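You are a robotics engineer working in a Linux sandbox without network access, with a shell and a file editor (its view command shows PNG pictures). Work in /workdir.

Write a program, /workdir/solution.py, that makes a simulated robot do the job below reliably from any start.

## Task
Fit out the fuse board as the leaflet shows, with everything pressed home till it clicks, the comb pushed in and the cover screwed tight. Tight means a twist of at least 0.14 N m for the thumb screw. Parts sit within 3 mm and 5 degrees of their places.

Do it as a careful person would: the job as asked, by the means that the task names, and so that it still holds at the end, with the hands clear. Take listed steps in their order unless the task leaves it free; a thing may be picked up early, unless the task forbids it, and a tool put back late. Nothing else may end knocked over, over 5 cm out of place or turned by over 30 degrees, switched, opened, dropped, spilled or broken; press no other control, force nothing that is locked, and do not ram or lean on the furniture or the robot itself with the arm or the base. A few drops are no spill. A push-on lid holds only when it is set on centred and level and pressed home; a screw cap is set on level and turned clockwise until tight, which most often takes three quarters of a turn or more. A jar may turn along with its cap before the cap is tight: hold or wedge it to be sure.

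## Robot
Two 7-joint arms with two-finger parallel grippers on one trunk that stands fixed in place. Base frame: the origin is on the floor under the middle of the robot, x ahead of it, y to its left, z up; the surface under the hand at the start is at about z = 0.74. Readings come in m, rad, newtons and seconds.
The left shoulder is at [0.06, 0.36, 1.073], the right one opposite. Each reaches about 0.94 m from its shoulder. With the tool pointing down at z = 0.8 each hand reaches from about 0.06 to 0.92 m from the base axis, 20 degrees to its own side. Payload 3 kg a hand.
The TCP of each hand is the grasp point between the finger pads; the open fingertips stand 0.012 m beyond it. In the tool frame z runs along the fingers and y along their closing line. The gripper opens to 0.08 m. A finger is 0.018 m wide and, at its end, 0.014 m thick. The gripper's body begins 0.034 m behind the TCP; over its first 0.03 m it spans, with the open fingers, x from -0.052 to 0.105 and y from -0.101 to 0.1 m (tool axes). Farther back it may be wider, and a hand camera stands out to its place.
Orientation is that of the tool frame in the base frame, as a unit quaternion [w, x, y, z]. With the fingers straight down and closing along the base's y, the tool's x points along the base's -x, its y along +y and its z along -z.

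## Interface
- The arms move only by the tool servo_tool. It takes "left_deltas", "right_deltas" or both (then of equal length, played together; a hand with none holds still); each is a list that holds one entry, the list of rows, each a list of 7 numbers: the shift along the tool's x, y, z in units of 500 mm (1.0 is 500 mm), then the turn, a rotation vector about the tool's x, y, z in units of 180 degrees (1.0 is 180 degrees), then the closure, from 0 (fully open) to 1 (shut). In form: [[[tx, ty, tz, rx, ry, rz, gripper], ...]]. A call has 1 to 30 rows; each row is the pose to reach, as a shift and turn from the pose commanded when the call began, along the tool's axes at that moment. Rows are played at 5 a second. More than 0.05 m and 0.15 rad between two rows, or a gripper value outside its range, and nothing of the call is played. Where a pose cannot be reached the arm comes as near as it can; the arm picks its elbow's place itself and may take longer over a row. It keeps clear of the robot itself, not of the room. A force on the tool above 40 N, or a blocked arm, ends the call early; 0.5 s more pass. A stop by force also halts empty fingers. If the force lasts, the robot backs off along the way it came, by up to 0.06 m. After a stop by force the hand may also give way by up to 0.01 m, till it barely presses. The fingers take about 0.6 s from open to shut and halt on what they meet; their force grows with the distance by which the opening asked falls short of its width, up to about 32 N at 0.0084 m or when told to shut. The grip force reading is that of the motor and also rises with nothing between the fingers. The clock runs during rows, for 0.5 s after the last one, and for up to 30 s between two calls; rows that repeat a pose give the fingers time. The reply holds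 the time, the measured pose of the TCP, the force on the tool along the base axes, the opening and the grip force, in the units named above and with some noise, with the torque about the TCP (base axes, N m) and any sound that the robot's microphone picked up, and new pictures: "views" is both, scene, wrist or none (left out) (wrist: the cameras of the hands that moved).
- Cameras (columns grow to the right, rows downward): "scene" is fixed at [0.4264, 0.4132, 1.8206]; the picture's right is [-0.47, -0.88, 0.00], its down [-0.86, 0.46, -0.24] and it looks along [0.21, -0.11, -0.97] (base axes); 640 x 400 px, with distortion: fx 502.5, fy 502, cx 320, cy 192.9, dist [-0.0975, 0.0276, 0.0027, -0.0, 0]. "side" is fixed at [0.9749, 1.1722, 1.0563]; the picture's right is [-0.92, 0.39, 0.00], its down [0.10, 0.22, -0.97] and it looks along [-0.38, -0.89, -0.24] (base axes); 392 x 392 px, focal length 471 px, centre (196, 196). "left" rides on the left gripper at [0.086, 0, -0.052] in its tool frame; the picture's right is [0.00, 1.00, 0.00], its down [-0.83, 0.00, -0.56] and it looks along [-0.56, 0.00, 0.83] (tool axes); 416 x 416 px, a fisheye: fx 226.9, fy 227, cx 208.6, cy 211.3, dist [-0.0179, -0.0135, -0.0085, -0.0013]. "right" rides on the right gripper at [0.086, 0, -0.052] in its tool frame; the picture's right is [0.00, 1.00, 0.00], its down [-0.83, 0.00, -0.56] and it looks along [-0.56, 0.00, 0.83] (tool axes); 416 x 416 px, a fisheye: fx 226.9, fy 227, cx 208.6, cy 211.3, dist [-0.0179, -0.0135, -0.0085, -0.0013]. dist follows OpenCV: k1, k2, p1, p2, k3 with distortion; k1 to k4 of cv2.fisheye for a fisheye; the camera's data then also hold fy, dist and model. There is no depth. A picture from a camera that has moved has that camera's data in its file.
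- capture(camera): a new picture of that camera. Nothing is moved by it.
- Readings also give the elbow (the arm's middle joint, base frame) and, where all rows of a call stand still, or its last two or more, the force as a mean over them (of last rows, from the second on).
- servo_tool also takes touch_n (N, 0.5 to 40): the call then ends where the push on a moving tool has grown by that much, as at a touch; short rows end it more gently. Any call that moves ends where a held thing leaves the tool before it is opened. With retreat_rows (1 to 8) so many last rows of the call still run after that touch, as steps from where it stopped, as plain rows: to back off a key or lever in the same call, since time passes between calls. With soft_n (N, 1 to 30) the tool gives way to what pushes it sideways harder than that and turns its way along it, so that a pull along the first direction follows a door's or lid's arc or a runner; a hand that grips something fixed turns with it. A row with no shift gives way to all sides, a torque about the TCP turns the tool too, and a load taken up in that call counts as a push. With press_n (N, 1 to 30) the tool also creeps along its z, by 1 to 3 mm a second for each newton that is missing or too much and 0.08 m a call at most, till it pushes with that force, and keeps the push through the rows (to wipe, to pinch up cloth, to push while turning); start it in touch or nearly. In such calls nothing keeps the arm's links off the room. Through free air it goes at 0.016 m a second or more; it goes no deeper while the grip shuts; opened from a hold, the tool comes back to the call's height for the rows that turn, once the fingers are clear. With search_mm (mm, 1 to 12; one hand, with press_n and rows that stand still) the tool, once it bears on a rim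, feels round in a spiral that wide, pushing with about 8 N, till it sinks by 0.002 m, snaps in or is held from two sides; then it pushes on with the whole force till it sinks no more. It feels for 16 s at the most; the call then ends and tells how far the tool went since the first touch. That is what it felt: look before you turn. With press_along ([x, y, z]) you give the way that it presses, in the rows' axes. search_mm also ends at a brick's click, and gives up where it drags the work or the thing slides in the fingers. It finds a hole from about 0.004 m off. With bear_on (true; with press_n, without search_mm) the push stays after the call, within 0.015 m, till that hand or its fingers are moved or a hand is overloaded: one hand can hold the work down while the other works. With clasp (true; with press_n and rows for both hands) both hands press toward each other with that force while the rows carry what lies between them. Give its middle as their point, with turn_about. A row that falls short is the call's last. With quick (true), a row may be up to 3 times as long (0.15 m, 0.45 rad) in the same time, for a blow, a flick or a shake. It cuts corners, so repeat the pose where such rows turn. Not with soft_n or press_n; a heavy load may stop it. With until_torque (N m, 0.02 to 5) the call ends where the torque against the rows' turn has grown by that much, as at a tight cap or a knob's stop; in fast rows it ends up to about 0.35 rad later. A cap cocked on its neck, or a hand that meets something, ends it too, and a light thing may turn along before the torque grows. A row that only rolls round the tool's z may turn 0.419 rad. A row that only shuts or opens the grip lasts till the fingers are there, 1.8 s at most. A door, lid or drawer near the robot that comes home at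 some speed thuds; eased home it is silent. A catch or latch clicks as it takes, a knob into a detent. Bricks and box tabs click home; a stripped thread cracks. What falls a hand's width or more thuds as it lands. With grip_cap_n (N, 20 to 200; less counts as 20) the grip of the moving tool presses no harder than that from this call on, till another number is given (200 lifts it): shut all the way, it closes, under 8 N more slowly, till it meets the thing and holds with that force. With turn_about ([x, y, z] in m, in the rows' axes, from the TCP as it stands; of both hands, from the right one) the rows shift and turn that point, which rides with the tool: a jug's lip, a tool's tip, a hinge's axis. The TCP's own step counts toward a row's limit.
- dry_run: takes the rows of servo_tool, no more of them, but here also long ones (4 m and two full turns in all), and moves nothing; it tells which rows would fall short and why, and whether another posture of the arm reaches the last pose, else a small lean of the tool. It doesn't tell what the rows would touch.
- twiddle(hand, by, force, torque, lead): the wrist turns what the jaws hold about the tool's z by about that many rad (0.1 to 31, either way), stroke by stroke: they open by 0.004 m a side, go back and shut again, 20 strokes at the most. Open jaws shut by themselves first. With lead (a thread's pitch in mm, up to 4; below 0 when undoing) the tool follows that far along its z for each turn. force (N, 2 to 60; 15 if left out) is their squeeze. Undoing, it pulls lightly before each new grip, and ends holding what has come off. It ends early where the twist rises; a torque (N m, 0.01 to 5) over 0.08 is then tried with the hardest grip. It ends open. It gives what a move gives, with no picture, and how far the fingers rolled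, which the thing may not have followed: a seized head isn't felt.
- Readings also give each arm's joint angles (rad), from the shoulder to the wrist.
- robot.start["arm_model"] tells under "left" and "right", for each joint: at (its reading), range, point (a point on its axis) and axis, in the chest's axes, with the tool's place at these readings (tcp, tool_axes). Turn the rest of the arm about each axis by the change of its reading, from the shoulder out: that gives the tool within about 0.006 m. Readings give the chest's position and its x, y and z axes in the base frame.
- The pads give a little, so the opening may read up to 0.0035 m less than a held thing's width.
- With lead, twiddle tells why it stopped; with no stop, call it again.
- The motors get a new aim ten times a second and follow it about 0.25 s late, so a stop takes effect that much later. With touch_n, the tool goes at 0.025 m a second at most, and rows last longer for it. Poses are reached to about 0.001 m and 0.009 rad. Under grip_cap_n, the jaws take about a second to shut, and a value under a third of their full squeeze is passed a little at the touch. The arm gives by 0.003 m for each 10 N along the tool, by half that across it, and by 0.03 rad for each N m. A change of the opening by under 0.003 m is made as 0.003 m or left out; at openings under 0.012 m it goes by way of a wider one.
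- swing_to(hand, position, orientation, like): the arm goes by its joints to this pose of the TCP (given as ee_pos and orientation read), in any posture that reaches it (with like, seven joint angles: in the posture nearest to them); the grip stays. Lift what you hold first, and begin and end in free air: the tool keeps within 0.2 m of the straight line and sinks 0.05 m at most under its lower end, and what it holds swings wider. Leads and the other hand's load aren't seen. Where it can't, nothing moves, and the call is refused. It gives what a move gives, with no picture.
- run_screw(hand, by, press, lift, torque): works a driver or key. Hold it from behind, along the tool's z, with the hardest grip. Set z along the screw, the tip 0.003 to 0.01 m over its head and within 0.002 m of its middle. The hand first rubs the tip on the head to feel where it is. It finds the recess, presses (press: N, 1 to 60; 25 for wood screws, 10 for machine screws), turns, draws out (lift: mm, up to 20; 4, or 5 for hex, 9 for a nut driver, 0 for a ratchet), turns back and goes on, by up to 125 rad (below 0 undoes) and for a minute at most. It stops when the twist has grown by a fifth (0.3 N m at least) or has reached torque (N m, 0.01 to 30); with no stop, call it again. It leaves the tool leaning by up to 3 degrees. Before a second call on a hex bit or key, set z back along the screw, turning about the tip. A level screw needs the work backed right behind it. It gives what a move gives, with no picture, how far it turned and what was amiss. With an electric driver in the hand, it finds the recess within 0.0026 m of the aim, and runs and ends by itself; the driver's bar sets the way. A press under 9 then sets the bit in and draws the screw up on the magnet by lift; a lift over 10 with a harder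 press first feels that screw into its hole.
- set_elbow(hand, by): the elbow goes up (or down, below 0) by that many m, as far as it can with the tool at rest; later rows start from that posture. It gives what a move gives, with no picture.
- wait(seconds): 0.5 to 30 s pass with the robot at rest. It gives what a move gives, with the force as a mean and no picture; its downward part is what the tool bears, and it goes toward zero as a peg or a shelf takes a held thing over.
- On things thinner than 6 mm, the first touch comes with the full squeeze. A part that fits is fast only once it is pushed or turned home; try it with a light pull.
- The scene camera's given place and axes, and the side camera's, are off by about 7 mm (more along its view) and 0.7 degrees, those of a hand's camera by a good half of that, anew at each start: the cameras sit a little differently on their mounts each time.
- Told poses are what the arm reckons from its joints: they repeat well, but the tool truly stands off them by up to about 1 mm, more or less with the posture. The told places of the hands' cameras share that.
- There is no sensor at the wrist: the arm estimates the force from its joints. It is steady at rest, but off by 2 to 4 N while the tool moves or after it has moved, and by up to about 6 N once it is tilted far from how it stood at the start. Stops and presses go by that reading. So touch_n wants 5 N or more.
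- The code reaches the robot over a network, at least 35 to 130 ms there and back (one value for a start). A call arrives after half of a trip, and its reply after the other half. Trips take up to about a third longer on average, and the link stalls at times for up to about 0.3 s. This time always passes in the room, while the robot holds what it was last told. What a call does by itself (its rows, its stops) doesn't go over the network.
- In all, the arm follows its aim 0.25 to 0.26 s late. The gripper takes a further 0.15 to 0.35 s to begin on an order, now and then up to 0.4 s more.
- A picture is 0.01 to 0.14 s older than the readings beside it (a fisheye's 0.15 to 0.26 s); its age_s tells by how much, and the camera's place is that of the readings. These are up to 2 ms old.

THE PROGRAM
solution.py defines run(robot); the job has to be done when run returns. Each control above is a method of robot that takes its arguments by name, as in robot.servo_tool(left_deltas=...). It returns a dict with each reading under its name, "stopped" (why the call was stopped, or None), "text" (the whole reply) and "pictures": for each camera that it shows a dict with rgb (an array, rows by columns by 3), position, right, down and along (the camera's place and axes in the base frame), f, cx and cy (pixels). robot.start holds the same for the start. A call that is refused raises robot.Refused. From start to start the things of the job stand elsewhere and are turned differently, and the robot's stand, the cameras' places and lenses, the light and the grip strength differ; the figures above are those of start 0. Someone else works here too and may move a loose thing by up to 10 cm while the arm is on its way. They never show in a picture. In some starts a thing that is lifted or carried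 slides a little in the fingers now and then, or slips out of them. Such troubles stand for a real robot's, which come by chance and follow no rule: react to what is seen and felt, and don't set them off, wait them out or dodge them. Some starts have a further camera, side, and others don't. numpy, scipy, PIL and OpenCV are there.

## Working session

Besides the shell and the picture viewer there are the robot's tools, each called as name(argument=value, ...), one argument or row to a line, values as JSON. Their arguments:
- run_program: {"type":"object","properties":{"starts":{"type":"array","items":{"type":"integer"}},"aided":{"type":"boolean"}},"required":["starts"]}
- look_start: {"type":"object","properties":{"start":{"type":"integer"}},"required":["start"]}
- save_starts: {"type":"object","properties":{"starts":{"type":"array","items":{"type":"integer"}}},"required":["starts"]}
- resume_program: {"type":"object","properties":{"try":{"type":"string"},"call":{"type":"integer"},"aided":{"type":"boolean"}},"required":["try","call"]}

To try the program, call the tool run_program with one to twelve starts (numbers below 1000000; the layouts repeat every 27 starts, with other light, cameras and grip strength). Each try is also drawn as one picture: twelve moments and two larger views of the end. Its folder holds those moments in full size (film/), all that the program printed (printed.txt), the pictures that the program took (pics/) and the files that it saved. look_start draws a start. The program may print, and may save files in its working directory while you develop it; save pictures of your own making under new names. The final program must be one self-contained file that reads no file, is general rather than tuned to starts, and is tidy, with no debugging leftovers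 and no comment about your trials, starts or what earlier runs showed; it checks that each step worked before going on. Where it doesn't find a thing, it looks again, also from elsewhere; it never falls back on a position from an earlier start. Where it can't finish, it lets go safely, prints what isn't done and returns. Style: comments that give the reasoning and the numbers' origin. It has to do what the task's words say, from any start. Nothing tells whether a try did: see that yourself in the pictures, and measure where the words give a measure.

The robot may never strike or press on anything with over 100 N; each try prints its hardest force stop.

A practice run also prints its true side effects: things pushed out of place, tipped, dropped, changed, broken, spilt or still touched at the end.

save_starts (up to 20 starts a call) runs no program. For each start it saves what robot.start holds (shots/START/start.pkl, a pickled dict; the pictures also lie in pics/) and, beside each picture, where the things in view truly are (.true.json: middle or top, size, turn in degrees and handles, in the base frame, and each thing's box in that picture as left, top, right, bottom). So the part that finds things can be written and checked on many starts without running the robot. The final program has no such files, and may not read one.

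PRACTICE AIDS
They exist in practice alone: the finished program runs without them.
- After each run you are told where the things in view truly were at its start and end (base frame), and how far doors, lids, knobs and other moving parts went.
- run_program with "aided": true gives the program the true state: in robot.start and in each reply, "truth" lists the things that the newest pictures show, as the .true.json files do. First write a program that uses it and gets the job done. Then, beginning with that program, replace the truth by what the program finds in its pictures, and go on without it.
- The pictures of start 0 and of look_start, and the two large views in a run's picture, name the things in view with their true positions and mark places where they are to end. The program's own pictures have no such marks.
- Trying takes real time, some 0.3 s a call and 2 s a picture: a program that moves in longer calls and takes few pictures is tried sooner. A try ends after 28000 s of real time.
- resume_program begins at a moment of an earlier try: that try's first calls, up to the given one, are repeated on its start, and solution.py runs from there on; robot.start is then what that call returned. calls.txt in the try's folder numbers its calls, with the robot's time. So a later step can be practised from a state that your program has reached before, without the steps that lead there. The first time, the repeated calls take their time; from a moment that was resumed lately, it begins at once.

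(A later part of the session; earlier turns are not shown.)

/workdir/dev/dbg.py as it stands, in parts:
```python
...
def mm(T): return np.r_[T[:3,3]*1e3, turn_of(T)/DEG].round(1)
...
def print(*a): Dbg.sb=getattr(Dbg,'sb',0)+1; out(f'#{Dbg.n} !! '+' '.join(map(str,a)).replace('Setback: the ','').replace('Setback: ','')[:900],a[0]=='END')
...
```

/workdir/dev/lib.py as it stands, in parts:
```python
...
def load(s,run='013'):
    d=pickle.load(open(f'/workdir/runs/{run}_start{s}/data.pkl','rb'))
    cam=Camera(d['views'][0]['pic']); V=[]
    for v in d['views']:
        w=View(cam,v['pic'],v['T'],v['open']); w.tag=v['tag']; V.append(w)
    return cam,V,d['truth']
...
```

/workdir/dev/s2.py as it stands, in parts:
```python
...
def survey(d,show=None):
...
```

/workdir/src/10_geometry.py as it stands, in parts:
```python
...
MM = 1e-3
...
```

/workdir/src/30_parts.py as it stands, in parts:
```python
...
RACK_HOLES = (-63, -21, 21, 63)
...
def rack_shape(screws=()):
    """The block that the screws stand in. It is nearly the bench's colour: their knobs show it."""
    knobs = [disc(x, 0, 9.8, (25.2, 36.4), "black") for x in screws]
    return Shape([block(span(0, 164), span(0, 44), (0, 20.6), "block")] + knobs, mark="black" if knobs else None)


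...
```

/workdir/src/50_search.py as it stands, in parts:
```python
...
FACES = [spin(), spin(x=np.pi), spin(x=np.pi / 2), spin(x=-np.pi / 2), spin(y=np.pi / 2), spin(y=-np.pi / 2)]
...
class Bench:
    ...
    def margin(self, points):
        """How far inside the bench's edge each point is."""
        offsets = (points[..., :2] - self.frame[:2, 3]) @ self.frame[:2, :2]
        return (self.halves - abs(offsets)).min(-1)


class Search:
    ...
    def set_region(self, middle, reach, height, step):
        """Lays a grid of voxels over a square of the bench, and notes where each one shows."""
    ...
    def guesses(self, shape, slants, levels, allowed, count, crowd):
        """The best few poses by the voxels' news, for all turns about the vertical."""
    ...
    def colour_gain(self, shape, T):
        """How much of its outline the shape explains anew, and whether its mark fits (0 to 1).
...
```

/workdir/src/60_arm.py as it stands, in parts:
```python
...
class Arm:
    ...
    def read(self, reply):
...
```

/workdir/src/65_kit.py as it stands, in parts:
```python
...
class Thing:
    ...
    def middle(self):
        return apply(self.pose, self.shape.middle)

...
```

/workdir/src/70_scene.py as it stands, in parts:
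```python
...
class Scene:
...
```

```bash
cd /workdir && cat src/80_job.py; cat dev/mk.py dev/m5.py dev/m1.py dev/dbg.py dev/off.py dev/lg.sh
```

```text
# --------------------------------------------------------------------------------------
# The job. Each step starts from what is known now, so a setback only costs a few more steps.
# --------------------------------------------------------------------------------------

STEPS = 30  # for one part, before the job is given up; three are enough when all goes well
PUSH = 30  # N; the task says that push fits take up to about 25
TORQUE = 0.2  # N m; tight is 0.14, and the arm's estimate is good to about 0.04
THREAD_PITCH = 0.7  # mm
EMPTY = 1.5 * MM  # an opening under that holds nothing: the thinnest thing is a pin of 2.6 mm


class Job(Scene):
    def __init__(self, robot):
        super().__init__(robot)
        self.stalls = 0  # how often the part has not gone in since it was last gripped

    def work(self):
        for part in self.parts:
            for _ in range(STEPS):
                if not part.home:
                    self.attempt(self.step, part)
            if not part.home:
                return
            note("HOME", part.name, save=self)

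    def attempt(self, step, *arguments):
        """Brings the hand back above the things, notes what it still holds, and takes a step."""
        try:
            if self.held and self.arm.opening < EMPTY:
                self.held.pose = self.arm.pose @ self.in_hand
                self.held.lose("has slipped out")
                self.held = None
            self.rise()
            step(*arguments)
        except (Setback, self.robot.Refused) as setback:
            print(f"Setback: {setback}")

    def step(self, part):
        if self.bench is None:
            self.survey()
        elif self.box.pose is None:
            self.find_again(self.box)
        elif self.held:
            self.deliver(self.held is part and self.stalls < 2)
        elif part.pose is None:
            self.find_again(part)
        elif lost := [p for p in self.missing() if p.near is not None]:
            # Where it lies, it could be in the way. If it does not show now, its turn will come.
            self.review(lost[0].near)
            lost[0].near = None
        elif isinstance(part, Screw) and self.turning_room(self.box.pose) < 8 * MM:
            self.slide_box()
        elif part.is_in_place() and self.stalls < 2:
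            self.finish(part)
        else:
            self.fetch(part)

    def stand_clear(self):
        """Sets down what the hand may still hold, and takes it well away from the work."""
        for _ in range(4):
            if self.held:
                self.attempt(self.deliver, False)
        self.attempt(self.rise, BENCH + 0.3)

    # Fetching

    def fetch(self, part):
        """Picks up the part or, where another one is in the way, that one."""
        others = [p for p in self.known(part) if p.loose]
        strays = [p for p in others if (abs(apply(inverse(self.box.pose), p.middle())[:2]) < (0.13, 0.095)).all()]
        if strays:
            mover = strays[0]
            hold = plan(self, mover, stopovers(self, mover, mover.middle()))
        else:
            mover, hold = part, self.easiest([part] + [p for p in others if p.kind == part.kind])
        for _ in range(3):
            if hold and hold.blocker:
                mover = hold.blocker
                hold = plan(self, mover, stopovers(self, mover, mover.middle()))
        note("plan", mover.name, hold=hold and (round(float(hold.cost), 1), mm(hold.grasp), round(hold.opening * 1e3), hold.blocker and hold.blocker.name))
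        if hold is None or hold.blocker:
            raise mover.lose("cannot be gripped where it seems to be")
        if isinstance(mover, Cover):
            self.look_at_box()  # the cover will hide it
        tool = mover.pose @ hold.grasp
        try:
            self.pick(mover, hold)
        except Setback:
            mover.tried.append(tool)
            raise

    def easiest(self, alike):
        """Of parts that are alike, the first one swaps with the easiest. Returns its Hold."""
        part, holds = alike[0], []
        for other in alike:
            hold = plan(self, other, seats(part))
            if hold is None or hold.cost > REGRIP:
                hold = plan(self, other, seats(part) + stopovers(self, other, other.middle()))
            holds.append(hold)
        costs = [hold.cost if hold else np.inf for hold in holds]
        other, hold = alike[np.argmin(costs)], holds[np.argmin(costs)]
        part.pose, other.pose, part.tried, other.tried = other.pose, part.pose, other.tried, part.tried
        return hold._replace(blocker=other) if hold and hold.blocker is part else hold

    def pick(self, part, hold):
        arm, views = self.arm, []
        arm.set_opening(hold.opening)
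        self.travel(self.above(part.pose @ hold.grasp))
        planned = part.pose
        for height in (25 * MM, 0):
            views.append(self.look())
            self.measure(part, views)
            if np.linalg.norm(apply(planned, part.shape.middle) - part.middle()) > 6 * MM:
                return  # too far off for the room that was planned with
            if self.descend(shift(z=height) @ part.pose @ hold.grasp) > 2.5 * MM:
                raise part.lose("is not as free as it seemed")
        arm.grip(0)
        note("gripped", opening=arm.opening * 1e3, width=hold.width * 1e3, off=mm(inverse(arm.pose) @ part.pose @ hold.grasp))
        # The pads give by about a millimetre.
        if abs(arm.opening + MM - hold.width) > 3 * MM:
            arm.grip(hold.opening)
            raise part.lose("did not come between the fingers")
        self.held, self.in_hand, self.stalls, arm.clicked, part.tried = part, inverse(hold.grasp), 0, False, []

    # Delivering

    def deliver(self, into_box):
        """Takes the held part to its place or, if this grip does not allow that, to the bench."""
        part = self.held
        target = self.best_target(seats(part)) if into_box else None
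        if target is not None:
            return self.insert(part, inverse(self.box.pose) @ target)
        # As a last resort it is set down just as it hangs under the upright hand.
        start = self.arm.pose[:3, 3]
        anyhow = [(99, on_spot(part.shape, spot, self.viewpoint(spot, 0, 0) @ self.in_hand))
                  for spot in free_spots(self, part, start)]
        target = self.best_target(stopovers(self, part, start))
        self.set_down(part, anyhow[0][1] if target is None else target)

    def best_target(self, targets):
        """The cheapest of several (cost, pose) that the part can be brought to as it is held."""
        room = Room(self.known(), tight=0.3 * MM)
        best, chosen = np.inf, None
        for cost, T in targets:
            tool = T @ inverse(self.in_hand)
            cost += lean_cost(tool[:3, :3])
            if cost < best:
                crowding = room.cost(self.arm.opening + MM + 2 * LET_GO, tool)
                cost += np.inf if crowding >= BLOCKER else crowding + reach_cost(self, tool)
                if cost < best:
                    best, chosen = cost, T
        return chosen

    def let_go(self, T):
        """Opens the fingers a little. The part is expected to come to rest at this pose."""
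        self.held.pose, self.held = T, None
        self.arm.grip(self.arm.opening + MM + 2 * LET_GO)
        self.rise()

    def set_down(self, part, T):
        tool = T @ inverse(self.in_hand)
        self.travel(self.above(tool))
        self.look()
        self.descend(shift(z=-3 * MM) @ tool, 6)
        T = self.arm.pose @ self.in_hand
        note("set down", part.name, at=mm(T))
        # It tips over onto the face that is nearest to the bench.
        lie = max(part.lies, key=lambda lie: lie[2, :3] @ T[2, :3])
        tilt = Rotation.align_vectors([UP], [T[:3, :3] @ lie[2, :3]])[0].as_matrix()
        self.let_go(on_spot(part.shape, apply(T, part.shape.middle) * (1, 1, 0), pose(turn=tilt) @ T))
        self.stalls = 0
        if np.trace(tilt) < 2.99:
            part.lose("has tipped over")

    def insert(self, part, entry):
        """Lowers the held part to `entry`, a pose in the box's frame, and lets it go there."""
        arm, box = self.arm, self.box

        def foot(T):
            return apply(T, part.shape.corners)[:, 2].min()

        def tool(x, z):
            return box.pose @ shift(x, 0, z) @ entry @ inverse(self.in_hand)

        def proud():
            return foot(arm.pose @ self.in_hand) - foot(box.pose @ entry)

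        fall = foot(box.pose @ entry) - part.place()[2, 3]
        self.travel(self.above(tool(part.aside * MM, 0)))
        views = []
        for x in (part.aside * MM, 0):
            views.append(self.look())
            if not isinstance(part, Cover):
                self.measure(box, views)
            # On the step to the side it may meet its neighbour a little early, which is a good guide.
            if self.descend(tool(x, part.poise * MM - fall)) > 3 * MM:
                raise self.stall(part)
        self.descend(tool(0, 0 if fall > 2 * MM else -4 * MM), 6)
        note("lowered", proud=proud() * 1e3, entry=mm(inverse(part.seat) @ entry), at=mm(inverse(part.place()) @ arm.pose @ self.in_hand))
        if proud() > 2.5 * MM:
            self.look()
            arm.feel_round(2.5)
            note("felt", proud=proud() * 1e3, at=mm(inverse(part.place()) @ arm.pose @ self.in_hand))
            arm.press(2)
            if proud() > 2.5 * MM:
                raise self.stall(part)
        twin = max(part.twins, key=lambda twin: np.trace(inverse(part.seat) @ entry @ twin))
        if part.clicks and apart(entry @ twin, part.seat)[1] < DEG:
            self.click(part)
        if isinstance(part, Cover):
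            # Feeling round drags the box along; it now stands under the cover.
            box.pose = shift(*((arm.pose @ self.in_hand)[:3, 3] - part.place()[:3, 3]) * (1, 1, 0)) @ box.pose
        self.let_go(part.place() @ inverse(twin))

    def stall(self, part):
        """Counts a failure to go in. After the second one, the box is looked at from all sides."""
        self.stalls += 1
        if self.stalls > 1:
            self.box.lose("may not be as it seems")
        return Setback(f"the {part.name} did not go in")

    def click(self, part):
        """Presses on a part till it clicks; if it does not, it may be bearing on an edge."""
        arm = self.arm
        arm.press(PUSH)
        if part.clicks and not arm.clicked:
            arm.feel_round(2)
            arm.press(PUSH)
        note("pressed", clicked=arm.clicked)
        arm.press(2)

    # Pushing home

    def finish(self, part):
        if isinstance(part, Screw):
            self.tighten(part)
        elif isinstance(part, Comb):
            self.push_comb(part)
        elif isinstance(part, Cover):
            self.check_cover(part)
        elif not self.arm.clicked:
            self.press_home(part)
        part.join_box()
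        self.stalls, self.arm.clicked = 0, False

    def hover(self, tools, opening):
        """Goes above the best of several poses in the box's frame, and returns that one."""
        room = Room([self.leaflet], tight=0.3 * MM)
        costs = [room.cost(opening, self.box.pose @ T) + reach_cost(self, self.box.pose @ T) for T in tools]
        if min(costs) >= BLOCKER:
            raise NoWay("the hand has no room over the box")
        self.arm.set_opening(opening)
        self.travel(self.above(self.box.pose @ tools[np.argmin(costs)]))
        return tools[np.argmin(costs)]

    def confirm(self, part, T):
        """Looks whether the part is at this pose in the box, and measures both."""
        views = [self.look()]
        part.pose = self.box.pose @ T
        self.measure(self.box, views)
        part.pose = self.box.pose @ T
        self.measure(part, views)
        note("confirm", part.name, offset=mm(part.offset()))
        if not part.is_in_place():
            raise part.lose("is not in its place")

    def press_home(self, part):
        """Presses a part down with the fingertips."""
        arm, box = self.arm, self.box
        height, turn, opening = part.thumb
        T = inverse(box.pose) @ part.pose
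        # The fingertips stand 12 mm beyond the TCP.
        tool = self.hover([part.seat @ shift_mm(part.aside / 2, 0, height + 12) @ spin(z=(turn + half) * DEG) @ DOWN
                           for half in (0, 180)], opening * MM)
        self.confirm(part, T)
        self.descend(shift(z=-5 * MM) @ box.pose @ tool, 6)
        note("touch", tool=mm(inverse(box.pose @ tool) @ arm.pose))
        if arm.pose[2, 3] > (box.pose @ tool)[2, 3] - 3 * MM:
            self.click(part)
        proud = arm.pose[2, 3] - (box.pose @ tool)[2, 3]
        note("fingertips", proud=proud * 1e3)
        self.rise()
        # A part that has clicked unheard lies 1.5 mm lower than one that has not.
        if not arm.clicked and not -2 * MM < proud < (0.5 if part.clicks else 1.5) * MM:
            self.stalls += 1
            raise part.lose("did not go home")

    def push_comb(self, comb):
        """Slides the comb along the ribs till its pins are in the breakers."""
        box = self.box
        T = inverse(box.pose) @ comb.pose
        # One finger goes down behind the comb and the other outside the wall. The hand leans
        # back from the toggles; its finger's outer face is then 34 mm ahead of the TCP.
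        tool = self.hover([shift_mm(way(7), -111, 35) @ spin(x=10 * DEG) @ spin(z=half) @ DOWN for half in (0, np.pi)],
                          40 * MM)
        self.confirm(comb, T)
        if self.descend(box.pose @ tool) > 3 * MM:
            raise comb.lose("is in the finger's way")
        self.descend(box.pose @ shift_mm(y=29) @ tool)
        note("pushed", at=mm(inverse(box.pose @ tool) @ self.arm.pose))
        self.descend(box.pose @ shift_mm(y=23) @ tool)
        self.rise()
        self.confirm(comb, comb.seat)
        if comb.offset()[1, 3] < -1.5 * MM:
            raise Setback("the comb is not fully in")

    def check_cover(self, cover):
        """With the cover counted as a piece of the box, pictures from both ends have to fit it."""
        box, shape = self.box, self.box.shape
        cover.join_box()
        try:
            self.look_at_box()
        except Setback:
            cover.near = box.near
            raise
        finally:
            box.shape, cover.home = shape, False

    # The screws

    def turning_room(self, T):
        """With the box at this pose: the least room of a hand that turns over a corner of it.

        The hand's body sweeps a circle of 108 mm, 118 mm above the bench, that has to miss the
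        leaflet. Upright it reaches 0.8 m from the shoulder.
        """
        corners = apply(T, np.array([(x, y, 118) for x, y in CORNERS]) * MM)
        circle = np.array([spin(z=k * 10 * DEG)[:3, 0] for k in range(36)]) * 108 * MM
        swept = apply(inverse(self.leaflet.pose), (corners[:, None] + circle).reshape(-1, 3))
        reach = np.linalg.norm(corners[:, :2] - self.arm.points[0, :2], axis=1)
        return min(self.leaflet.shape.distances(swept).min(), 0.8 - reach.max())

    def slide_box(self):
        """Draws the box by the breakers' noses just far enough for the hand to turn the screws."""
        arm, box = self.arm, self.box
        others = Relief(self.solids(box), 3 * MM)
        steps = sorted((shift_mm(x, y) for x, y in itertools.product(range(-150, 151, 5), repeat=2)),
                       key=lambda T: np.linalg.norm(T[:2, 3]))
        rim = box.shape.corners[:8]
        step = next((T for T in steps if self.turning_room(T @ box.pose) > 18 * MM
                     and self.bench.margin(apply(T @ box.pose, rim)).min() > 0
                     and others.headroom(box.shape, box.pose[:3, :3], (T @ box.pose)[None, :3, 3])[0] > -MM), None)
        note("slide", step=None if step is None else mm(step), room=self.turning_room(box.pose) * 1e3)
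        if step is None:
            raise Setback("there is no room to turn the screws")
        tool = self.hover([shift_mm(z=78.5) @ spin(z=half) @ DOWN for half in (0, np.pi)], 56 * MM)
        self.measure(box, [self.look()])
        if self.descend(box.pose @ tool) > 2 * MM:
            raise box.lose("is not as free as it seemed")
        arm.grip(0)
        start = arm.pose
        try:
            self.descend(step @ start, 20)
        finally:
            box.pose = arm.pose @ inverse(start) @ box.pose
            box.pose = shift(*box.pose[:2, 3], BENCH) @ spin(z=heading(box.pose))
            arm.grip(56 * MM)
        self.rise()
        self.look_at_box()

    def tighten(self, screw):
        arm, box = self.arm, self.box
        T = inverse(box.pose) @ screw.pose
        # The pads take the knob's upper 8 mm and end 6 mm above the cover.
        tool = self.hover([screw.seat @ shift_mm(z=35) @ spin(z=turn * DEG) @ DOWN for turn in range(0, 360, 45)], 28 * MM)
        self.confirm(screw, T)
        if self.descend(box.pose @ shift(z=screw.offset()[2, 3] / 2) @ tool) > 2 * MM:
            raise screw.lose("is in the fingers' way")
        # A stop counts when the next call, too, stops before it has made a whole stroke.
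        stops, turned = 0, 0
        for _ in range(8):
            rolled, tight = arm.twiddle(25, TORQUE, THREAD_PITCH)
            stops, turned = stops + 1 if tight and (not stops or rolled < 2) else int(tight), turned + rolled
            if stops == 2:
                break
        self.rise()
        if stops < 2:
            raise screw.lose("turns without getting tight")
        # After fewer than its six turns it may have jammed: then the picture has to show it low.
        if turned < 5 * 2 * np.pi:
            self.confirm(screw, screw.seat)


def run(robot):
    job = Job(robot)
    job.work()
    job.stand_clear()
    left = [part.name for part in job.parts if not part.home]
    print("Not done: " + ", ".join(left) if left else "The fuse board is fitted out.")
import sys,glob,base64,zlib,pickle
# mk.py main.py [run_start state]
txt=''.join(open(f).read() for f in sorted(glob.glob('src/[1-8]*.py')))+open('dev/dbg.py').read()
st=''
if len(sys.argv)>2:
    d=glob.glob(f'runs/{sys.argv[2]}*')[0]; raw=open(f'{d}/state_{sys.argv[3]}.pkl','rb').read(); st=base64.b64encode(zlib.compress(raw)).decode()
    n=pickle.loads(raw)['n']; calls=open(f'{d}/calls.txt').read().split('\n'); print(d,'state at',n,[c for c in calls if c and abs(int(c.split()[0])-n)<2])
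txt+=f'STATE={st!r}\n'+open(sys.argv[1]).read()
open('solution.py','w').write(txt); compile(txt,'s','exec')
def setup(job):
    # no tightening
    def tighten(screw): note('skip tighten')
    job.tighten=tighten
def setup(job): pass

# ---- development only
import pickle, time, traceback, base64, zlib, builtins
np.set_printoptions(precision=1, suppress=True, linewidth=220)
class Dbg: robot=None; truth=[]; n=0; k=0; clock=0; log=None; t0=time.time(); snaps=True; part=''
def mm(T): return np.r_[T[:3,3]*1e3, turn_of(T)/DEG].round(1)
def out(line,show=False):
    if Dbg.log is None: Dbg.log=open('log.txt','w')
    Dbg.log.write(line+'\n'); Dbg.log.flush()
    if show: builtins.print(line)
def print(*a): Dbg.sb=getattr(Dbg,'sb',0)+1; out(f'#{Dbg.n} !! '+' '.join(map(str,a)).replace('Setback: the ','').replace('Setback: ','')[:900],a[0]=='END')
def note(*a,show=False,save=None,**k):
    out(f'#{Dbg.n} '+' '.join(map(str,a))+' '+' '.join(f'{n}={round(float(v),2) if isinstance(v,(float,np.floating)) else v}' for n,v in k.items()),show)
    if save: save_state(save,str(sum(p.home for p in save.parts)))
def snap(views,shape,T,others=(),count=1,k=2):
    for view in views[-count:]:
        im=cv2.resize(view.rgb[...,::-1].astype(np.uint8),None,fx=k,fy=k,interpolation=cv2.INTER_CUBIC)
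        e=Edges(view,shape,T,others)
        if len(e.points):
            o,w,_=e.measure(T,2)
            for p,oo,ww in zip(view.camera.pixels(apply(inverse(view.pose)@T,e.points)),o,w):
                cv2.circle(im,tuple(int(x) for x in ((p+.5)*k-.5)*8),5,(0,255,0) if ww>.2 and abs(oo)<1 else (255,0,255),-1,cv2.LINE_AA,3)
        Dbg.k+=1; cv2.imwrite(f'fit_{Dbg.n:04d}_{Dbg.k:03d}.jpg',im[::-1,::-1],[cv2.IMWRITE_JPEG_QUALITY,85])
def keep(job,views,point):
    st=state_of(job); st['views']=[dict(rgb=v.rgb.astype(np.uint8),told=v.told,tool=v.body[0][1],opening=job.arm.opening) for v in views]; st['point']=point; st['truth']=Dbg.truth
    pickle.dump(st,open(f'review_{Dbg.n:04d}.pkl','wb'))
class Spy:
    def __init__(s,robot): s.r=robot; s.start=robot.start; s.Refused=robot.Refused; Dbg.truth=robot.start.get('truth',[])
    def __getattr__(s,name):
        f=getattr(s.r,name)
        def call(**k):
            r=f(**k); Dbg.n+=1
            if r.get('pictures') and 'truth' in r: Dbg.truth=r['truth']
            if 'clock' in r:
                Dbg.clock=r['clock']
                side='right' if 'right_deltas' in k or k.get('hand')=='right' else 'left'
                extra=[l[:150] for l in r['text'].split('\n') if l and not l.startswith(('left_','right_','chest','left j','right j','clock'))]
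                extra=[l.replace('the force on the tool changed by as much as was asked','TOUCH')[:(36 if 'changed by' in l else 110)].replace('stopped in row','row').replace('(left hand)','') for l in extra]
                out(f"   {Dbg.n} {name[:5]} {side[0]} t{r['clock']:.0f} {' '.join(f'{a}={b}' for a,b in k.items() if 'deltas' not in a and a not in ('press_along','hand','soft_n'))} p{np.array(r[side+'_ee_pos'])*1e3} f{np.array(r.get(side+'_mean force',r[side+'_force']))} o{r[side+'_opening']*1e3:.1f} {extra or ''}")
            return r
        return call
def state_of(job):
    return dict(start={k:v for k,v in job.robot.start.items() if k in ('arm_model','chest position','chest axes')},pic={k:v for k,v in job.robot.start['pictures']['left'].items() if k in ('f','fy','cx','cy','dist')},n=Dbg.n,err=job.camera.error,gain=job.camera.gain,bench=None if job.bench is None else dict(job.bench.__dict__),
      things=[(t.pose,t.near,getattr(t,'home',None)) for t in (job.box,job.leaflet,job.rack,*job.parts)],closure=job.arm.closure,held=job.parts.index(job.held) if job.held else None,in_hand=job.in_hand)
def save_state(job,name):
    pickle.dump(state_of(job),open(f'state_{name}.pkl','wb')); note('STATE',name,real=time.time()-Dbg.t0)
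def load_state(job,st):
    Dbg.n=st['n']; job.camera.error=st['err']; job.camera.gain=st['gain']; job.arm.closure=st['closure']
    job.bench=Bench.__new__(Bench); job.bench.__dict__.update(st['bench'])
    for t,(T,l,h) in zip((job.box,job.leaflet,job.rack,*job.parts),st['things']):
        t.pose,t.near=T,l
        if h: t.join_box()
    if st['held'] is not None: job.held,job.in_hand=job.parts[st['held']],st['in_hand']
def make_job(robot):
    spy=Spy(robot); st=pickle.loads(zlib.decompress(base64.b64decode(STATE))) if STATE else None
    if st: spy.start={**robot.start,**st['start'],'pictures':{'left':{**st['pic'],'rgb':np.zeros((416,416,3))}}}
    job=Job(spy)
    if st: load_state(job,st)
    return job
def run(robot):
    job=make_job(robot)
    try:
        setup(job); job.work(); job.stand_clear()
    except Exception: print(traceback.format_exc()[-900:].replace('\n',' | '))
    left=[p.name for p in job.parts if not p.home]
    print('END', left[:1], f'real {time.time()-Dbg.t0:.0f} setbacks',getattr(Dbg,'sb',0))
# offline helpers
import sys,glob,json,pickle,time
for _f in sorted(glob.glob('/workdir/src/[1-8]*.py')): exec(compile(open(_f).read(),_f,'exec'))
STATE=''
exec(open('/workdir/dev/dbg.py').read())
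import builtins; print=builtins.print
def out(line,show=False):
    if VERBOSE: builtins.print(line)
VERBOSE=False
def snap(*a,**k): pass
def keep(*a): pass
sys.path.insert(0,'/workdir/dev')
from mont import mont
STARTS=[0,1,2,3,4,5,8,11,13,16,17,21]
class Fake:
    Refused=KeyError
    def __init__(s,n=0): s.start=pickle.load(open(f'/workdir/shots/{n}/start.pkl','rb'))
def job_from(path):
    st=pickle.load(open(path,'rb')); r=Fake(); r.start={**r.start,**st['start'],'pictures':{'left':{**st['pic'],'rgb':np.zeros((416,416,3))}}}
    job=Job(r); load_state(job,st)
    V=[View(job.camera,dict(rgb=v['rgb'],position=v['told'][:3,3],right=v['told'][:3,0],down=v['told'][:3,1],along=v['told'][:3,2]),[(hand_shape(round(v['opening']/MM),False),v['tool'])]) for v in st.get('views',[])]
    return job,V,st
def draw(view,things,others=(),k=2):
    im=cv2.resize(view.rgb[...,::-1].astype(np.uint8),None,fx=k,fy=k,interpolation=cv2.INTER_CUBIC)
    for i,(s,T) in enumerate(things):
        e=Edges(view,s,T,things[:i]+things[i+1:]+list(others))
        if not len(e.points): continue
        o,w,_=e.measure(T,2)
        for p,oo,ww in zip(view.camera.pixels(apply(inverse(view.pose)@T,e.points)),o,w):
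            cv2.circle(im,tuple(int(x) for x in ((p+.5)*k-.5)*8),5,(0,255,0) if ww>.2 and abs(oo)<1 else (255,0,255),-1,cv2.LINE_AA,3)
    return im[::-1,::-1].copy()
def pic_views(d,cam,first=0,last=9999,opening=80):
    """views from a run's pics folder"""
    V=[]
    for f in sorted(glob.glob(f'{d}/pics/*_left.json'),key=lambda x:int(x.split('/')[-1].split('_')[0])):
        n=int(f.split('/')[-1].split('_')[0])
        if not first<=n<=last: continue
        j=json.load(open(f)); j['rgb']=cv2.imread(f[:-5]+'.png')[...,::-1]
        told=pose(j['position'],np.transpose([j['right'],j['down'],j['along']]))
        seat=pose((0.086,0,-0.052),np.transpose([[0,1,0],[-0.829,0,-0.559],[-0.559,0,0.829]]))
        v=View(cam,j,[(hand_shape(opening,False),told@inverse(seat))]); v.n=n; V.append(v)
    return V
#!/bin/bash
# lg.sh run from to [all]
d=$(ls -d runs/$1* | head -1)
awk -v a=$2 -v b=$3 -v all=$4 '{n=$1; sub("#","",n); if (n+0>=a && n+0<=b && (all!="" || substr($0,1,1)=="#")) print}' $d/log.txt | sed -E 's/np\.float(64|32)\(([^)]*)\)/\2/g; s/array\(//g; s/ +/ /g; s/\[ /[/g; s/-?0\.([] ,])/0\1/g; s/merit=/m/; s/edges=/e/; s/moved=//' | cut -c1-${W:-170}
```

```bash
cd /workdir && cat dev/s2.py; cat /tmp/ed.py; cat dev/p1.py; cat src/40_camera.py; ls runs | tail -12
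```

```text
# replay the survey on a run's pictures
exec(open('dev/off.py').read())
def survey(d,show=None):
    job=Job(Fake()); V=pic_views(d,job.camera,1,60)
    V=[v for v in V if v.told[2,3]>0.87]
    hi=V[:8]; cl=V[8:16]
    for arm in (job.arm,job.helper): arm.move=lambda *a,**k:None
    job.overview=lambda turn: hi
    job.look_from=lambda tools,count=99: cl
    job.survey()
    return job,V
if __name__=='__main__':
    VERBOSE=True; ims=[]
    for d in sys.argv[1:]:
        job,V=survey(glob.glob(f'runs/{d}')[0]); b=job.bench
        print(mm(b.frame),b.halves*1e3)
def sub(p,a,b,n=1):
    s=open(p).read(); assert s.count(a)>=1,(p,a); open(p,'w').write(s.replace(a,b) if n==0 else s.replace(a,b,n))
def between(p,a,b,new):
    s=open(p).read(); i=s.index(a); j=len(s) if b is None else s.index(b,i); open(p,'w').write(s[:i]+new+s[j:])
# offline planner over the saved layouts
exec(open('dev/off.py').read())
def layout(s):
    job=Job(Fake()); e,g,Ts=pickle.load(open(f'/tmp/found{s}.pkl','rb'))
    job.box.pose,job.leaflet.pose,cv,job.rack.pose=Ts[:4]; P=job.parts
    idx={4:4,5:5,6:6,7:7,8:10,9:11,10:8,11:9,0:12,1:13,12:14,2:15,3:16,14:17,15:18}
    for k,i in idx.items(): P[k].pose=Ts[i]
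    P[13].pose=cv
    for p,x in zip(P[16:],RACK_HOLES): p.pose=job.rack.pose@shift(x*MM,0,6*MM)
    b=Bench.__new__(Bench); b.low=job.box.pose[:2,3]-b.STEP*b.SIZE/2
    cells=np.indices((b.SIZE,)*2).reshape(2,-1).T*b.STEP+b.low; b.points=np.c_[cells,np.full(len(cells),BENCH)]
    b.frame=job.box.pose@shift(0,-0.03); b.halves=np.array([0.55,0.36]); b.room=b.margin(b.points); job.bench=b
    return job
if __name__=='__main__':
  for s in [int(a) for a in sys.argv[1:]]:
    job=layout(s); o=f'start {s}: room {job.turning_room(job.box.pose)*1e3:.0f} '
    for p in job.parts:
        t0=time.time()
        if isinstance(p,Screw) and job.turning_room(job.box.pose)<8*MM:
            box=job.box; others = Relief(job.solids(box), 3 * MM)
            steps = sorted((shift_mm(x, y) for x, y in itertools.product(range(-150, 151, 5), repeat=2)), key=lambda T: np.linalg.norm(T[:2, 3]))
            step = next((T for T in steps if job.turning_room(T @ box.pose) > 18 * MM and others.headroom(box.shape, box.pose[:3, :3], (T @ box.pose)[None, :3, 3])[0] > -MM), None)
            o+=f'[slide {None if step is None else mm(step)[:2]} {time.time()-t0:.0f}s] '
            if step is not None: box.pose=step@box.pose
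        t0=time.time()
        h=job.easiest([p]+[q for q in job.known(p) if q.loose and q.kind==p.kind]); dt=time.time()-t0
        if h:
            job.held,job.in_hand,job.arm.opening=p,inverse(h.grasp),h.width-MM
            T=job.best_target(seats(p)); job.held=None; job.arm.opening=0.08
            lean=round(np.arccos(min(1,-h.grasp[2,2]))/DEG)
            tip=None if T is None else round(np.arccos(min(1,abs(T[2,2])))/DEG)
            if h.blocker or dt>4 or h.cost>3 or lean or tip!=0: o+=f"[{p.name[:5]}{p.name[-2:]} c{h.cost:.1f} {(h.grasp[:3,3]*1e3).round().astype(int)} l{lean} tip{tip} w{round(h.width*1e3)} B{h.blocker and h.blocker.name} {dt:.0f}s] "
        else: o+=f'[{p.name} NONE {dt:.0f}s] '
        p.join_box()
    print(o,flush=True)


# --------------------------------------------------------------------------------------
# The hand camera.
# --------------------------------------------------------------------------------------

def tint(rgb):
    """Warmth, greenness and brightness, as logarithms: shading changes only the last."""
    red, green, blue = np.moveaxis(np.log(rgb + 10), -1, 0)
    return np.stack([red - blue, green - (red + blue) / 2, (red + green + blue) / 3], -1)


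class Camera:
    """The fisheye lens, and what is learnt about the camera's seat and its colour cast."""

    def __init__(self, picture):
        self.focal = np.array([picture["f"], picture["fy"]])
        self.centre = np.array([picture["cx"], picture["cy"]])
        self.size = picture["rgb"].shape[0]
        # The lens law as a table; it is only trusted out to 62 degrees from the axis.
        self.angles = np.linspace(0, 62 * DEG, 400)
        self.radii = self.angles * (1 + sum(k * self.angles ** (2 * i + 2)
                                            for i, k in enumerate(picture["dist"])))
        self.error = np.eye(4)
        self.gain = np.ones(3, np.float32)
        # Searching is done on a coarse grid of every second pixel.
        self.coarse = self.size // 2
        self.grid = np.dstack(np.meshgrid(*[np.arange(self.coarse) * 2.0] * 2)).reshape(-1, 2)
        self.grid_rays = self.rays(self.grid)

    def pixels(self, points):
        """Pixels of points in the camera's frame; far outside the picture for unseen ones."""
        sideways = np.hypot(points[..., 0], points[..., 1]) + 1e-12
        radius = np.interp(np.arctan2(sideways, points[..., 2]), self.angles, self.radii, right=9)
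        return self.centre + self.focal * points[..., :2] * (radius / sideways)[..., None]

    def rays(self, pixels):
        flat = (pixels - self.centre) / self.focal
        radius = np.hypot(flat[..., :1], flat[..., 1:]) + 1e-12
        angle = np.interp(radius, self.radii, self.angles)
        return np.concatenate([flat / radius * np.sin(angle), np.cos(angle)], -1)


class View:
    """One picture of the hand camera. `body` is what moves with it, as (shape, pose)."""

    def __init__(self, camera, picture, body):
        self.camera, self.body = camera, body
        self.mask = self.mask_pose = None
        self.rgb = np.asarray(picture["rgb"], np.float32)
        u, _, v = np.linalg.svd(np.transpose([picture["right"], picture["down"], picture["along"]]))
        self.told = pose(picture["position"], u @ v)

    @property
    def pose(self):
        return self.told @ self.camera.error

    def smooth(self):
        """The picture at the coarse grid's pixels, with less grain."""
        return cv2.GaussianBlur(self.rgb, (0, 0), 0.7)[::2, ::2].reshape(-1, 3)

    def match(self):
        """For each paint and coarse pixel: 1 if no paint fits it better, down to 0."""
        colour = tint(self.smooth * self.camera.gain)
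        # A pixel that is washed out has lost its colour: it is white, whatever the gain.
        colour[self.smooth.min(1) > 235] = tint(RGB[PAINT["white"]])
        misfit = np.square((colour - tint(RGB)[:, None]) / SPREAD[:, None]).sum(2)
        cost = 3 * np.log1p(misfit / 6) + 0.3 * np.log(SPREAD / SPREAD[0]).sum(1)[:, None]
        # A colour that is far from every paint, like the floor's, fits none.
        return np.exp(np.minimum(cost.min(0), 2.2) - cost)

    def edginess(self):
        """For each coarse pixel: 1 on a clear edge, 0 on an even surface."""
        level = cv2.GaussianBlur(np.log(self.rgb + 10), (0, 0), 0.8)
        slope = np.hypot(cv2.Sobel(level, -1, 1, 0), cv2.Sobel(level, -1, 0, 1)).mean(2) / 8
        return cv2.dilate(np.clip((slope - 0.015) / 0.04, 0, 1), np.ones((3, 3)))[::2, ::2].ravel()

    def sight(self):
        """How far each pixel sees before it meets the hand; 0 outside the lens's circle."""
        camera = self.camera
        if not np.array_equal(self.mask_pose, self.pose):
            body = [(shape, inverse(self.pose) @ T) for shape, T in self.body]
            depth = cast(body, np.zeros(3), camera.grid_rays)[0]
            depth[np.linalg.norm(camera.grid - camera.centre, axis=1) > 0.535 * camera.size] = 0
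            depth = depth.reshape(camera.coarse, -1).astype(np.float32).repeat(2, 0).repeat(2, 1)
            self.mask, self.mask_pose = np.pad(cv2.erode(depth, np.ones((5, 5)))[3:-3, 3:-3], 3), self.pose
        return self.mask

    def find(self, points):
        """Pixels and distances of points in the camera's frame, and which ones are in sight."""
        pixels = self.camera.pixels(points)
        whole = np.clip(pixels + 0.5, 0, self.camera.size - 1).astype(int)
        distance = np.linalg.norm(points, axis=-1)
        return pixels, distance, self.sight()[whole[..., 1], whole[..., 0]] > distance


def sample(image, pixels):
    flat = pixels.reshape(len(pixels), -1, 2).astype(np.float32)
    return cv2.remap(image, flat, None, cv2.INTER_LINEAR).reshape(*pixels.shape[:-1], -1)


# --------------------------------------------------------------------------------------
# Fitting a shape's edges to pictures.
# --------------------------------------------------------------------------------------

class Edges:
    """The edge points of a shape that one picture should show, with their expected contrast."""

    def __init__(self, view, shape, T, others):
        self.view = view
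        to_camera = inverse(view.pose)
        points = apply(to_camera @ T, shape.points)
        pixels, distance, seen = view.find(points)
        step = shape.along @ (to_camera @ T)[:3, :3].T * distance[:, None] * 1e-3
        along = view.camera.pixels(points + step) - pixels
        # Edges that point at the camera have no usable direction in the picture.
        keep = np.flatnonzero(seen & (np.linalg.norm(along, axis=1) > 0.3e-3 * view.camera.focal[0]))
        along = unit(along[keep])
        across = along[:, ::-1] * (1, -1)
        rays = view.camera.rays(pixels[keep] + across * np.array([0, -0.7, 0.7])[:, None, None])
        things = [(s, to_camera @ X) for s, X in [(shape, T), *others]]
        depth, paint, _ = (a.reshape(3, -1) for a in cast(things, np.zeros(3), rays.reshape(-1, 3)))
        shown = depth[0] > distance[keep] - 0.5 * MM
        paint = np.where(paint == NOTHING, PAINT["wood"], paint)[:, shown]
        self.points = shape.points[keep[shown]]
        self.along, self.across = along[shown], across[shown]
        # Shading changes brightness by a third or so, hence only more than that is expected.
        contrast = LOG_RGB[paint[2]] - LOG_RGB[paint[1]]
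        contrast -= np.clip(contrast.mean(1, keepdims=True), -0.3, 0.3)
        self.signed = np.linalg.norm(contrast, axis=1) > 0.12
        self.contrast = unit(contrast)

    def measure(self, T, reach):
        """Per point: the offset in pixels to the picture's edge, that edge's weight, and how
        the offset changes with a shift of the point in the base frame."""
        view = self.view
        camera_pose = view.pose
        points = apply(inverse(camera_pose) @ T, self.points)
        pixels = view.camera.pixels(points)
        steps = np.arange(-reach - 1, reach + 1.01, 0.5)
        strip = (pixels[:, None, None] + steps[:, None, None] * self.across[:, None, None]
                 + np.array([-1.2, 0, 1.2])[:, None] * self.along[:, None, None])
        profile = sample(view.rgb, strip).mean(2)
        slope = (profile[:, 2:] - profile[:, :-2]) / (0.85 * profile.mean(1, keepdims=True) + 25)
        response = np.where(self.signed[:, None], np.einsum("nsc,nc->ns", slope, self.contrast),
                            0.6 * np.linalg.norm(slope, axis=2))
        before, middle, after = response[:, :-2], response[:, 1:-1], response[:, 2:]
        peaks = np.where((middle >= before) & (middle > after), middle, 0)
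        steps = steps[2:-2]
        best = np.arange(len(peaks)), (peaks * np.exp(-(steps / reach) ** 2)).argmax(1)
        bend = 2 * middle[best] - before[best] - after[best] + 1e-9
        offset = steps[best[1]] + 0.25 * np.clip((after[best] - before[best]) / bend, -1, 1)
        weight = np.clip((peaks[best] - 0.02) / 0.1, 0, 1)
        moved = view.camera.pixels(points[:, None] + 1e-5 * camera_pose[:3, :3]) - pixels[:, None]
        return offset, weight, np.einsum("nkc,nc->nk", moved, self.across) / 1e-5


def twist_rows(points, gradient, frame):
    """Change of each offset with a small shift and turn of the points in the given frame."""
    gradient = gradient @ frame[:3, :3]
    return np.c_[gradient, np.cross(apply(inverse(frame), points), gradient)]


def robust(offset, weight, reach):
    """Weights for least squares: edges are good to about 0.8 px, and stray ones fade out."""
    return weight / (1 + (offset / (0.3 * reach)) ** 2) / 0.8 ** 2


# How far a pose may move in a fit (x, y, z in m, then turns in rad).
LYING = (0.02, 0.02, 1e-5, 1e-5, 1e-5, 0.3)
LOOSE = (0.02, 0.02, 0.02, 0.3, 0.3, 0.3)


def fit(shape, T, views, others=(), slack=LYING, frame=None, reaches=(4, 3, 2, 1.5, 1.5)):
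    """The pose near T that lays the shape's edges on those of the pictures.

    `slack` holds in `frame`: the base's axes at the shape's middle, unless one is given.
    """
    frame = pose(apply(T, shape.middle)) if frame is None else frame
    prior = np.diag(1 / np.square(slack))
    start, change = T, np.zeros(6)
    for round_, reach in enumerate(reaches):
        if round_ % 2 == 0:
            edges = [e for e in (Edges(v, shape, T, others) for v in views) if len(e.points)]
        normal, pull = prior.copy(), -prior @ change
        for e in edges:
            offset, weight, gradient = e.measure(T, reach)
            rows = twist_rows(apply(T, e.points), gradient, frame)
            weight = robust(offset, weight, reach)
            normal += rows.T @ (rows * weight[:, None])
            pull += rows.T @ (weight * offset)
        change += np.linalg.solve(normal, pull)
        T = frame @ pose(change[:3], change[3:]) @ inverse(frame) @ start
    return T


def calibrate(camera, shape, T, views, others=()):
    """Finds the camera's true seat together with the pose of a level thing seen from all sides."""
    # The task gives the seat's error as about 4 mm and 0.4 degrees.
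    prior = np.diag(1 / np.square([0.02, 0.02, 1e-5, 1e-5, 1e-5, 0.1] + [0.004] * 3 + [0.007] * 3))
    for reach in (8, 8, 6, 4, 3, 2, 2, 1.5, 1.5):
        frame = pose(T[:3, 3])
        normal = prior.copy()
        pull = -prior @ np.r_[np.zeros(6), camera.error[:3, 3], turn_of(camera.error)]
        for view in views:
            e = Edges(view, shape, T, others)
            if len(e.points):
                offset, weight, gradient = e.measure(T, reach)
                points = apply(T, e.points)
                rows = np.c_[twist_rows(points, gradient, frame), -twist_rows(points, gradient, view.pose)]
                weight = robust(offset, weight, reach)
                normal += rows.T @ (rows * weight[:, None])
                pull += rows.T @ (weight * offset)
        change = np.linalg.solve(normal, pull)
        T = frame @ pose(change[:3], change[3:6]) @ inverse(frame) @ T
        camera.error = camera.error @ pose(change[6:9], change[9:])
    return T
018_start2
019_start2
020_start2
021_start2
022_start3
022_start5
023_start14
023_start19
023_start21
023_start5
023_start6
023_start9
```

```bash
cd /workdir && export OMP_NUM_THREADS=1 OPENBLAS_NUM_THREADS=1; time python dev/s2.py 023_start6 | cut -c1-140; ls runs/023_start6 | head -20; python - <<'E'
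import json
for k in json.load(open('shots/6/pics/000_scene.true.json')) if False else []: print(k)
import glob
print(glob.glob('shots/6/*')+glob.glob('shots/6/pics/*'))
E
```

```text
#0 survey merits=[1.17, 1.45]
#0 measure box merit=1.41 edges=0.59 moved=[ 0.1  0.1  0.  -0.   0.  -0. ]
#0 found rack merit=0.37 at=[138.1 105.  740.   -0.   -0.   98.7]
#0 found cover merit=1.51 at=[ 902.5  487.1  740.    -0.     0.  -135.6]
#0 found main switch merit=1.25 at=[ 540.3   25.3  740.    -0.     0.  -113. ]
#0 found residual current switch merit=1.37 at=[ 595.4   74.2  740.     0.    -0.  -124.5]
#0 found yellow breaker 5 merit=1.17 at=[ 401.4   84.9  740.    -0.    -0.  -133.1]
#0 found blue breaker 6 merit=1.46 at=[ 516.1  192.9  740.     0.    -0.  -120.4]
#0 found red breaker 9 merit=1.0 at=[ 441.5  120.5  740.     0.     0.  -139.3]
#0 found green breaker 10 merit=1.28 at=[ 528.4  -51.3  740.    -0.    -0.  -130.4]
#0 found comb merit=1.41 at=[ 532.4  332.5  740.    -0.     0.  -130.1]
#0 found neutral bar merit=1.05 at=[ 428.7  306.3  740.     0.     0.  -133.8]
#0 found earth bar merit=1.11 at=[ 291.   149.2  740.     0.     0.  -114.7]
#0 found left entry plate merit=1.43 at=[ 647.7  436.1  740.    -0.    -0.  -109.1]
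#0 found right entry plate merit=1.39 at=[628.  495.3 740.   -0.   -0.   58.6]
#0 found grey breaker 7 merit=1.51 at=[ 361.3   -6.5  740.     0.    -0.  -104.3]
#0 found grey breaker 8 merit=1.07 at=[ 480.1  140.3  740.    -0.     0.  -135.5]
#0 found blanking plug 11 merit=1.46 at=[ 723.3  511.3  740.     0.    -0.  -134.9]
#0 found blanking plug 12 merit=1.3 at=[ 689.3  477.7  740.     0.     0.  -134.8]
[923.9 404.2 740.1   0.    0.   45. ] [740. 315.]
calls.txt
film
film.png
fit_0036_001.jpg
fit_0038_002.jpg
fit_0040_003.jpg
fit_0046_004.jpg
fit_0046_005.jpg
fit_0048_006.jpg
fit_0048_007.jpg
fit_0055_008.jpg
fit_0055_009.jpg
fit_0061_010.jpg
fit_0063_011.jpg
fit_0069_012.jpg
fit_0069_013.jpg
fit_0071_014.jpg
fit_0071_015.jpg
fit_0078_016.jpg
fit_0078_017.jpg
['shots/6/start.pkl', 'shots/6/pics', 'shots/6/pics/000_scene.png', 'shots/6/pics/000_left.json', 'shots/6/pics/000_left.png', 'shots/6/pics/000_side.true.json', 'shots/6/pics/000_scene.json', 'shots/6/pics/000_scene.true.json', 'shots/6/pics/000_right.true.json', 'shots/6/pics/000_right.png', 'shots/6/pics/000_left.true.json', 'shots/6/pics/000_side.json', 'shots/6/pics/000_right.json', 'shots/6/pics/000_side.png']
real	0m22.870s
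user	0m21.725s
sys	0m0.791s
```

```bash
cd /workdir && export OMP_NUM_THREADS=1 OPENBLAS_NUM_THREADS=1; python - <<'E'
import json
t=json.load(open('shots/6/pics/000_scene.true.json'))
for k in (t if isinstance(t,list) else t.get('things',t)):
    s=json.dumps(k)
    if 'screw' in s or 'rack' in s or 'block' in s: print(s[:220])
E
cat > /tmp/r6.py <<'E'
exec(open('dev/s2.py').read().split("if __name__")[0])
orig=Scene.find_standing
def fs(self,search):
    global S,J; S,J=search,self
    print('bench',mm(self.bench.frame),self.bench.halves, self.bench.margin(np.array([0.138,0.105,0.74])))
    search.set_region(self.box.middle(), 0.52, 0.085, 4 * MM)
    print(search.low, search.counts)
    sh=rack_shape(RACK_HOLES)
    G=search.guesses(sh,FACES[:1],1,self.on_bench,40,4)
    for T in G[::3]: print(mm(T),np.round(search.colour_gain(sh,T),2),round(self.bench.margin(T[:3,3])*1e3))
    raise SystemExit
Scene.find_standing=fs
survey('runs/023_start6')
E
python /tmp/r6.py
```

```text
bench [923.9 404.2 740.1   0.    0.   45. ] [0.7 0.3] -0.029146976727166596
[ 0.2 -0.3  0.7] [260 260  22]
[773.2 611.3 740.    0.    0.   45. ] [0.1 1. ] 62
[ 773.2  611.3  740.    -0.    -0.  -140. ] [0.1 1. ] 62
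[ 753.2 -204.7  740.    -0.    -0.  -135. ] [-0.  1.] 5
[777.2 611.3 740.    0.    0.   35. ] [0.  0.9] 65
[ 325.2  -32.7  740.    -0.    -0.  -155. ] [-0.1  0.8] 8
[ 769.2  615.3  740.    -0.    -0.  -125. ] [-0.1  0.6] 56
[333.2 -36.7 740.    0.    0.   25. ] [-0.1  0.8] 10
[197.2  95.3 740.    0.    0.   85. ] [0.1 1. ] 8
[ 973.2  491.3  740.    -0.    -0.  -135. ] [-0.1  0.1] 288
[ 977.2  491.3  740.    -0.    -0.  -140. ] [-0.1  0.1] 291
[ 733.2 -216.7  740.    -0.    -0.  -145. ] [-0.  1.] 11
[265.2  27.3 740.    0.    0.  165. ] [-0.2  1. ] 8
[201.2  91.3 740.   -0.   -0.  -90. ] [0.1 1. ] 8
[977.2 491.3 740.    0.    0.   45. ] [-0.1  0.1] 291
```

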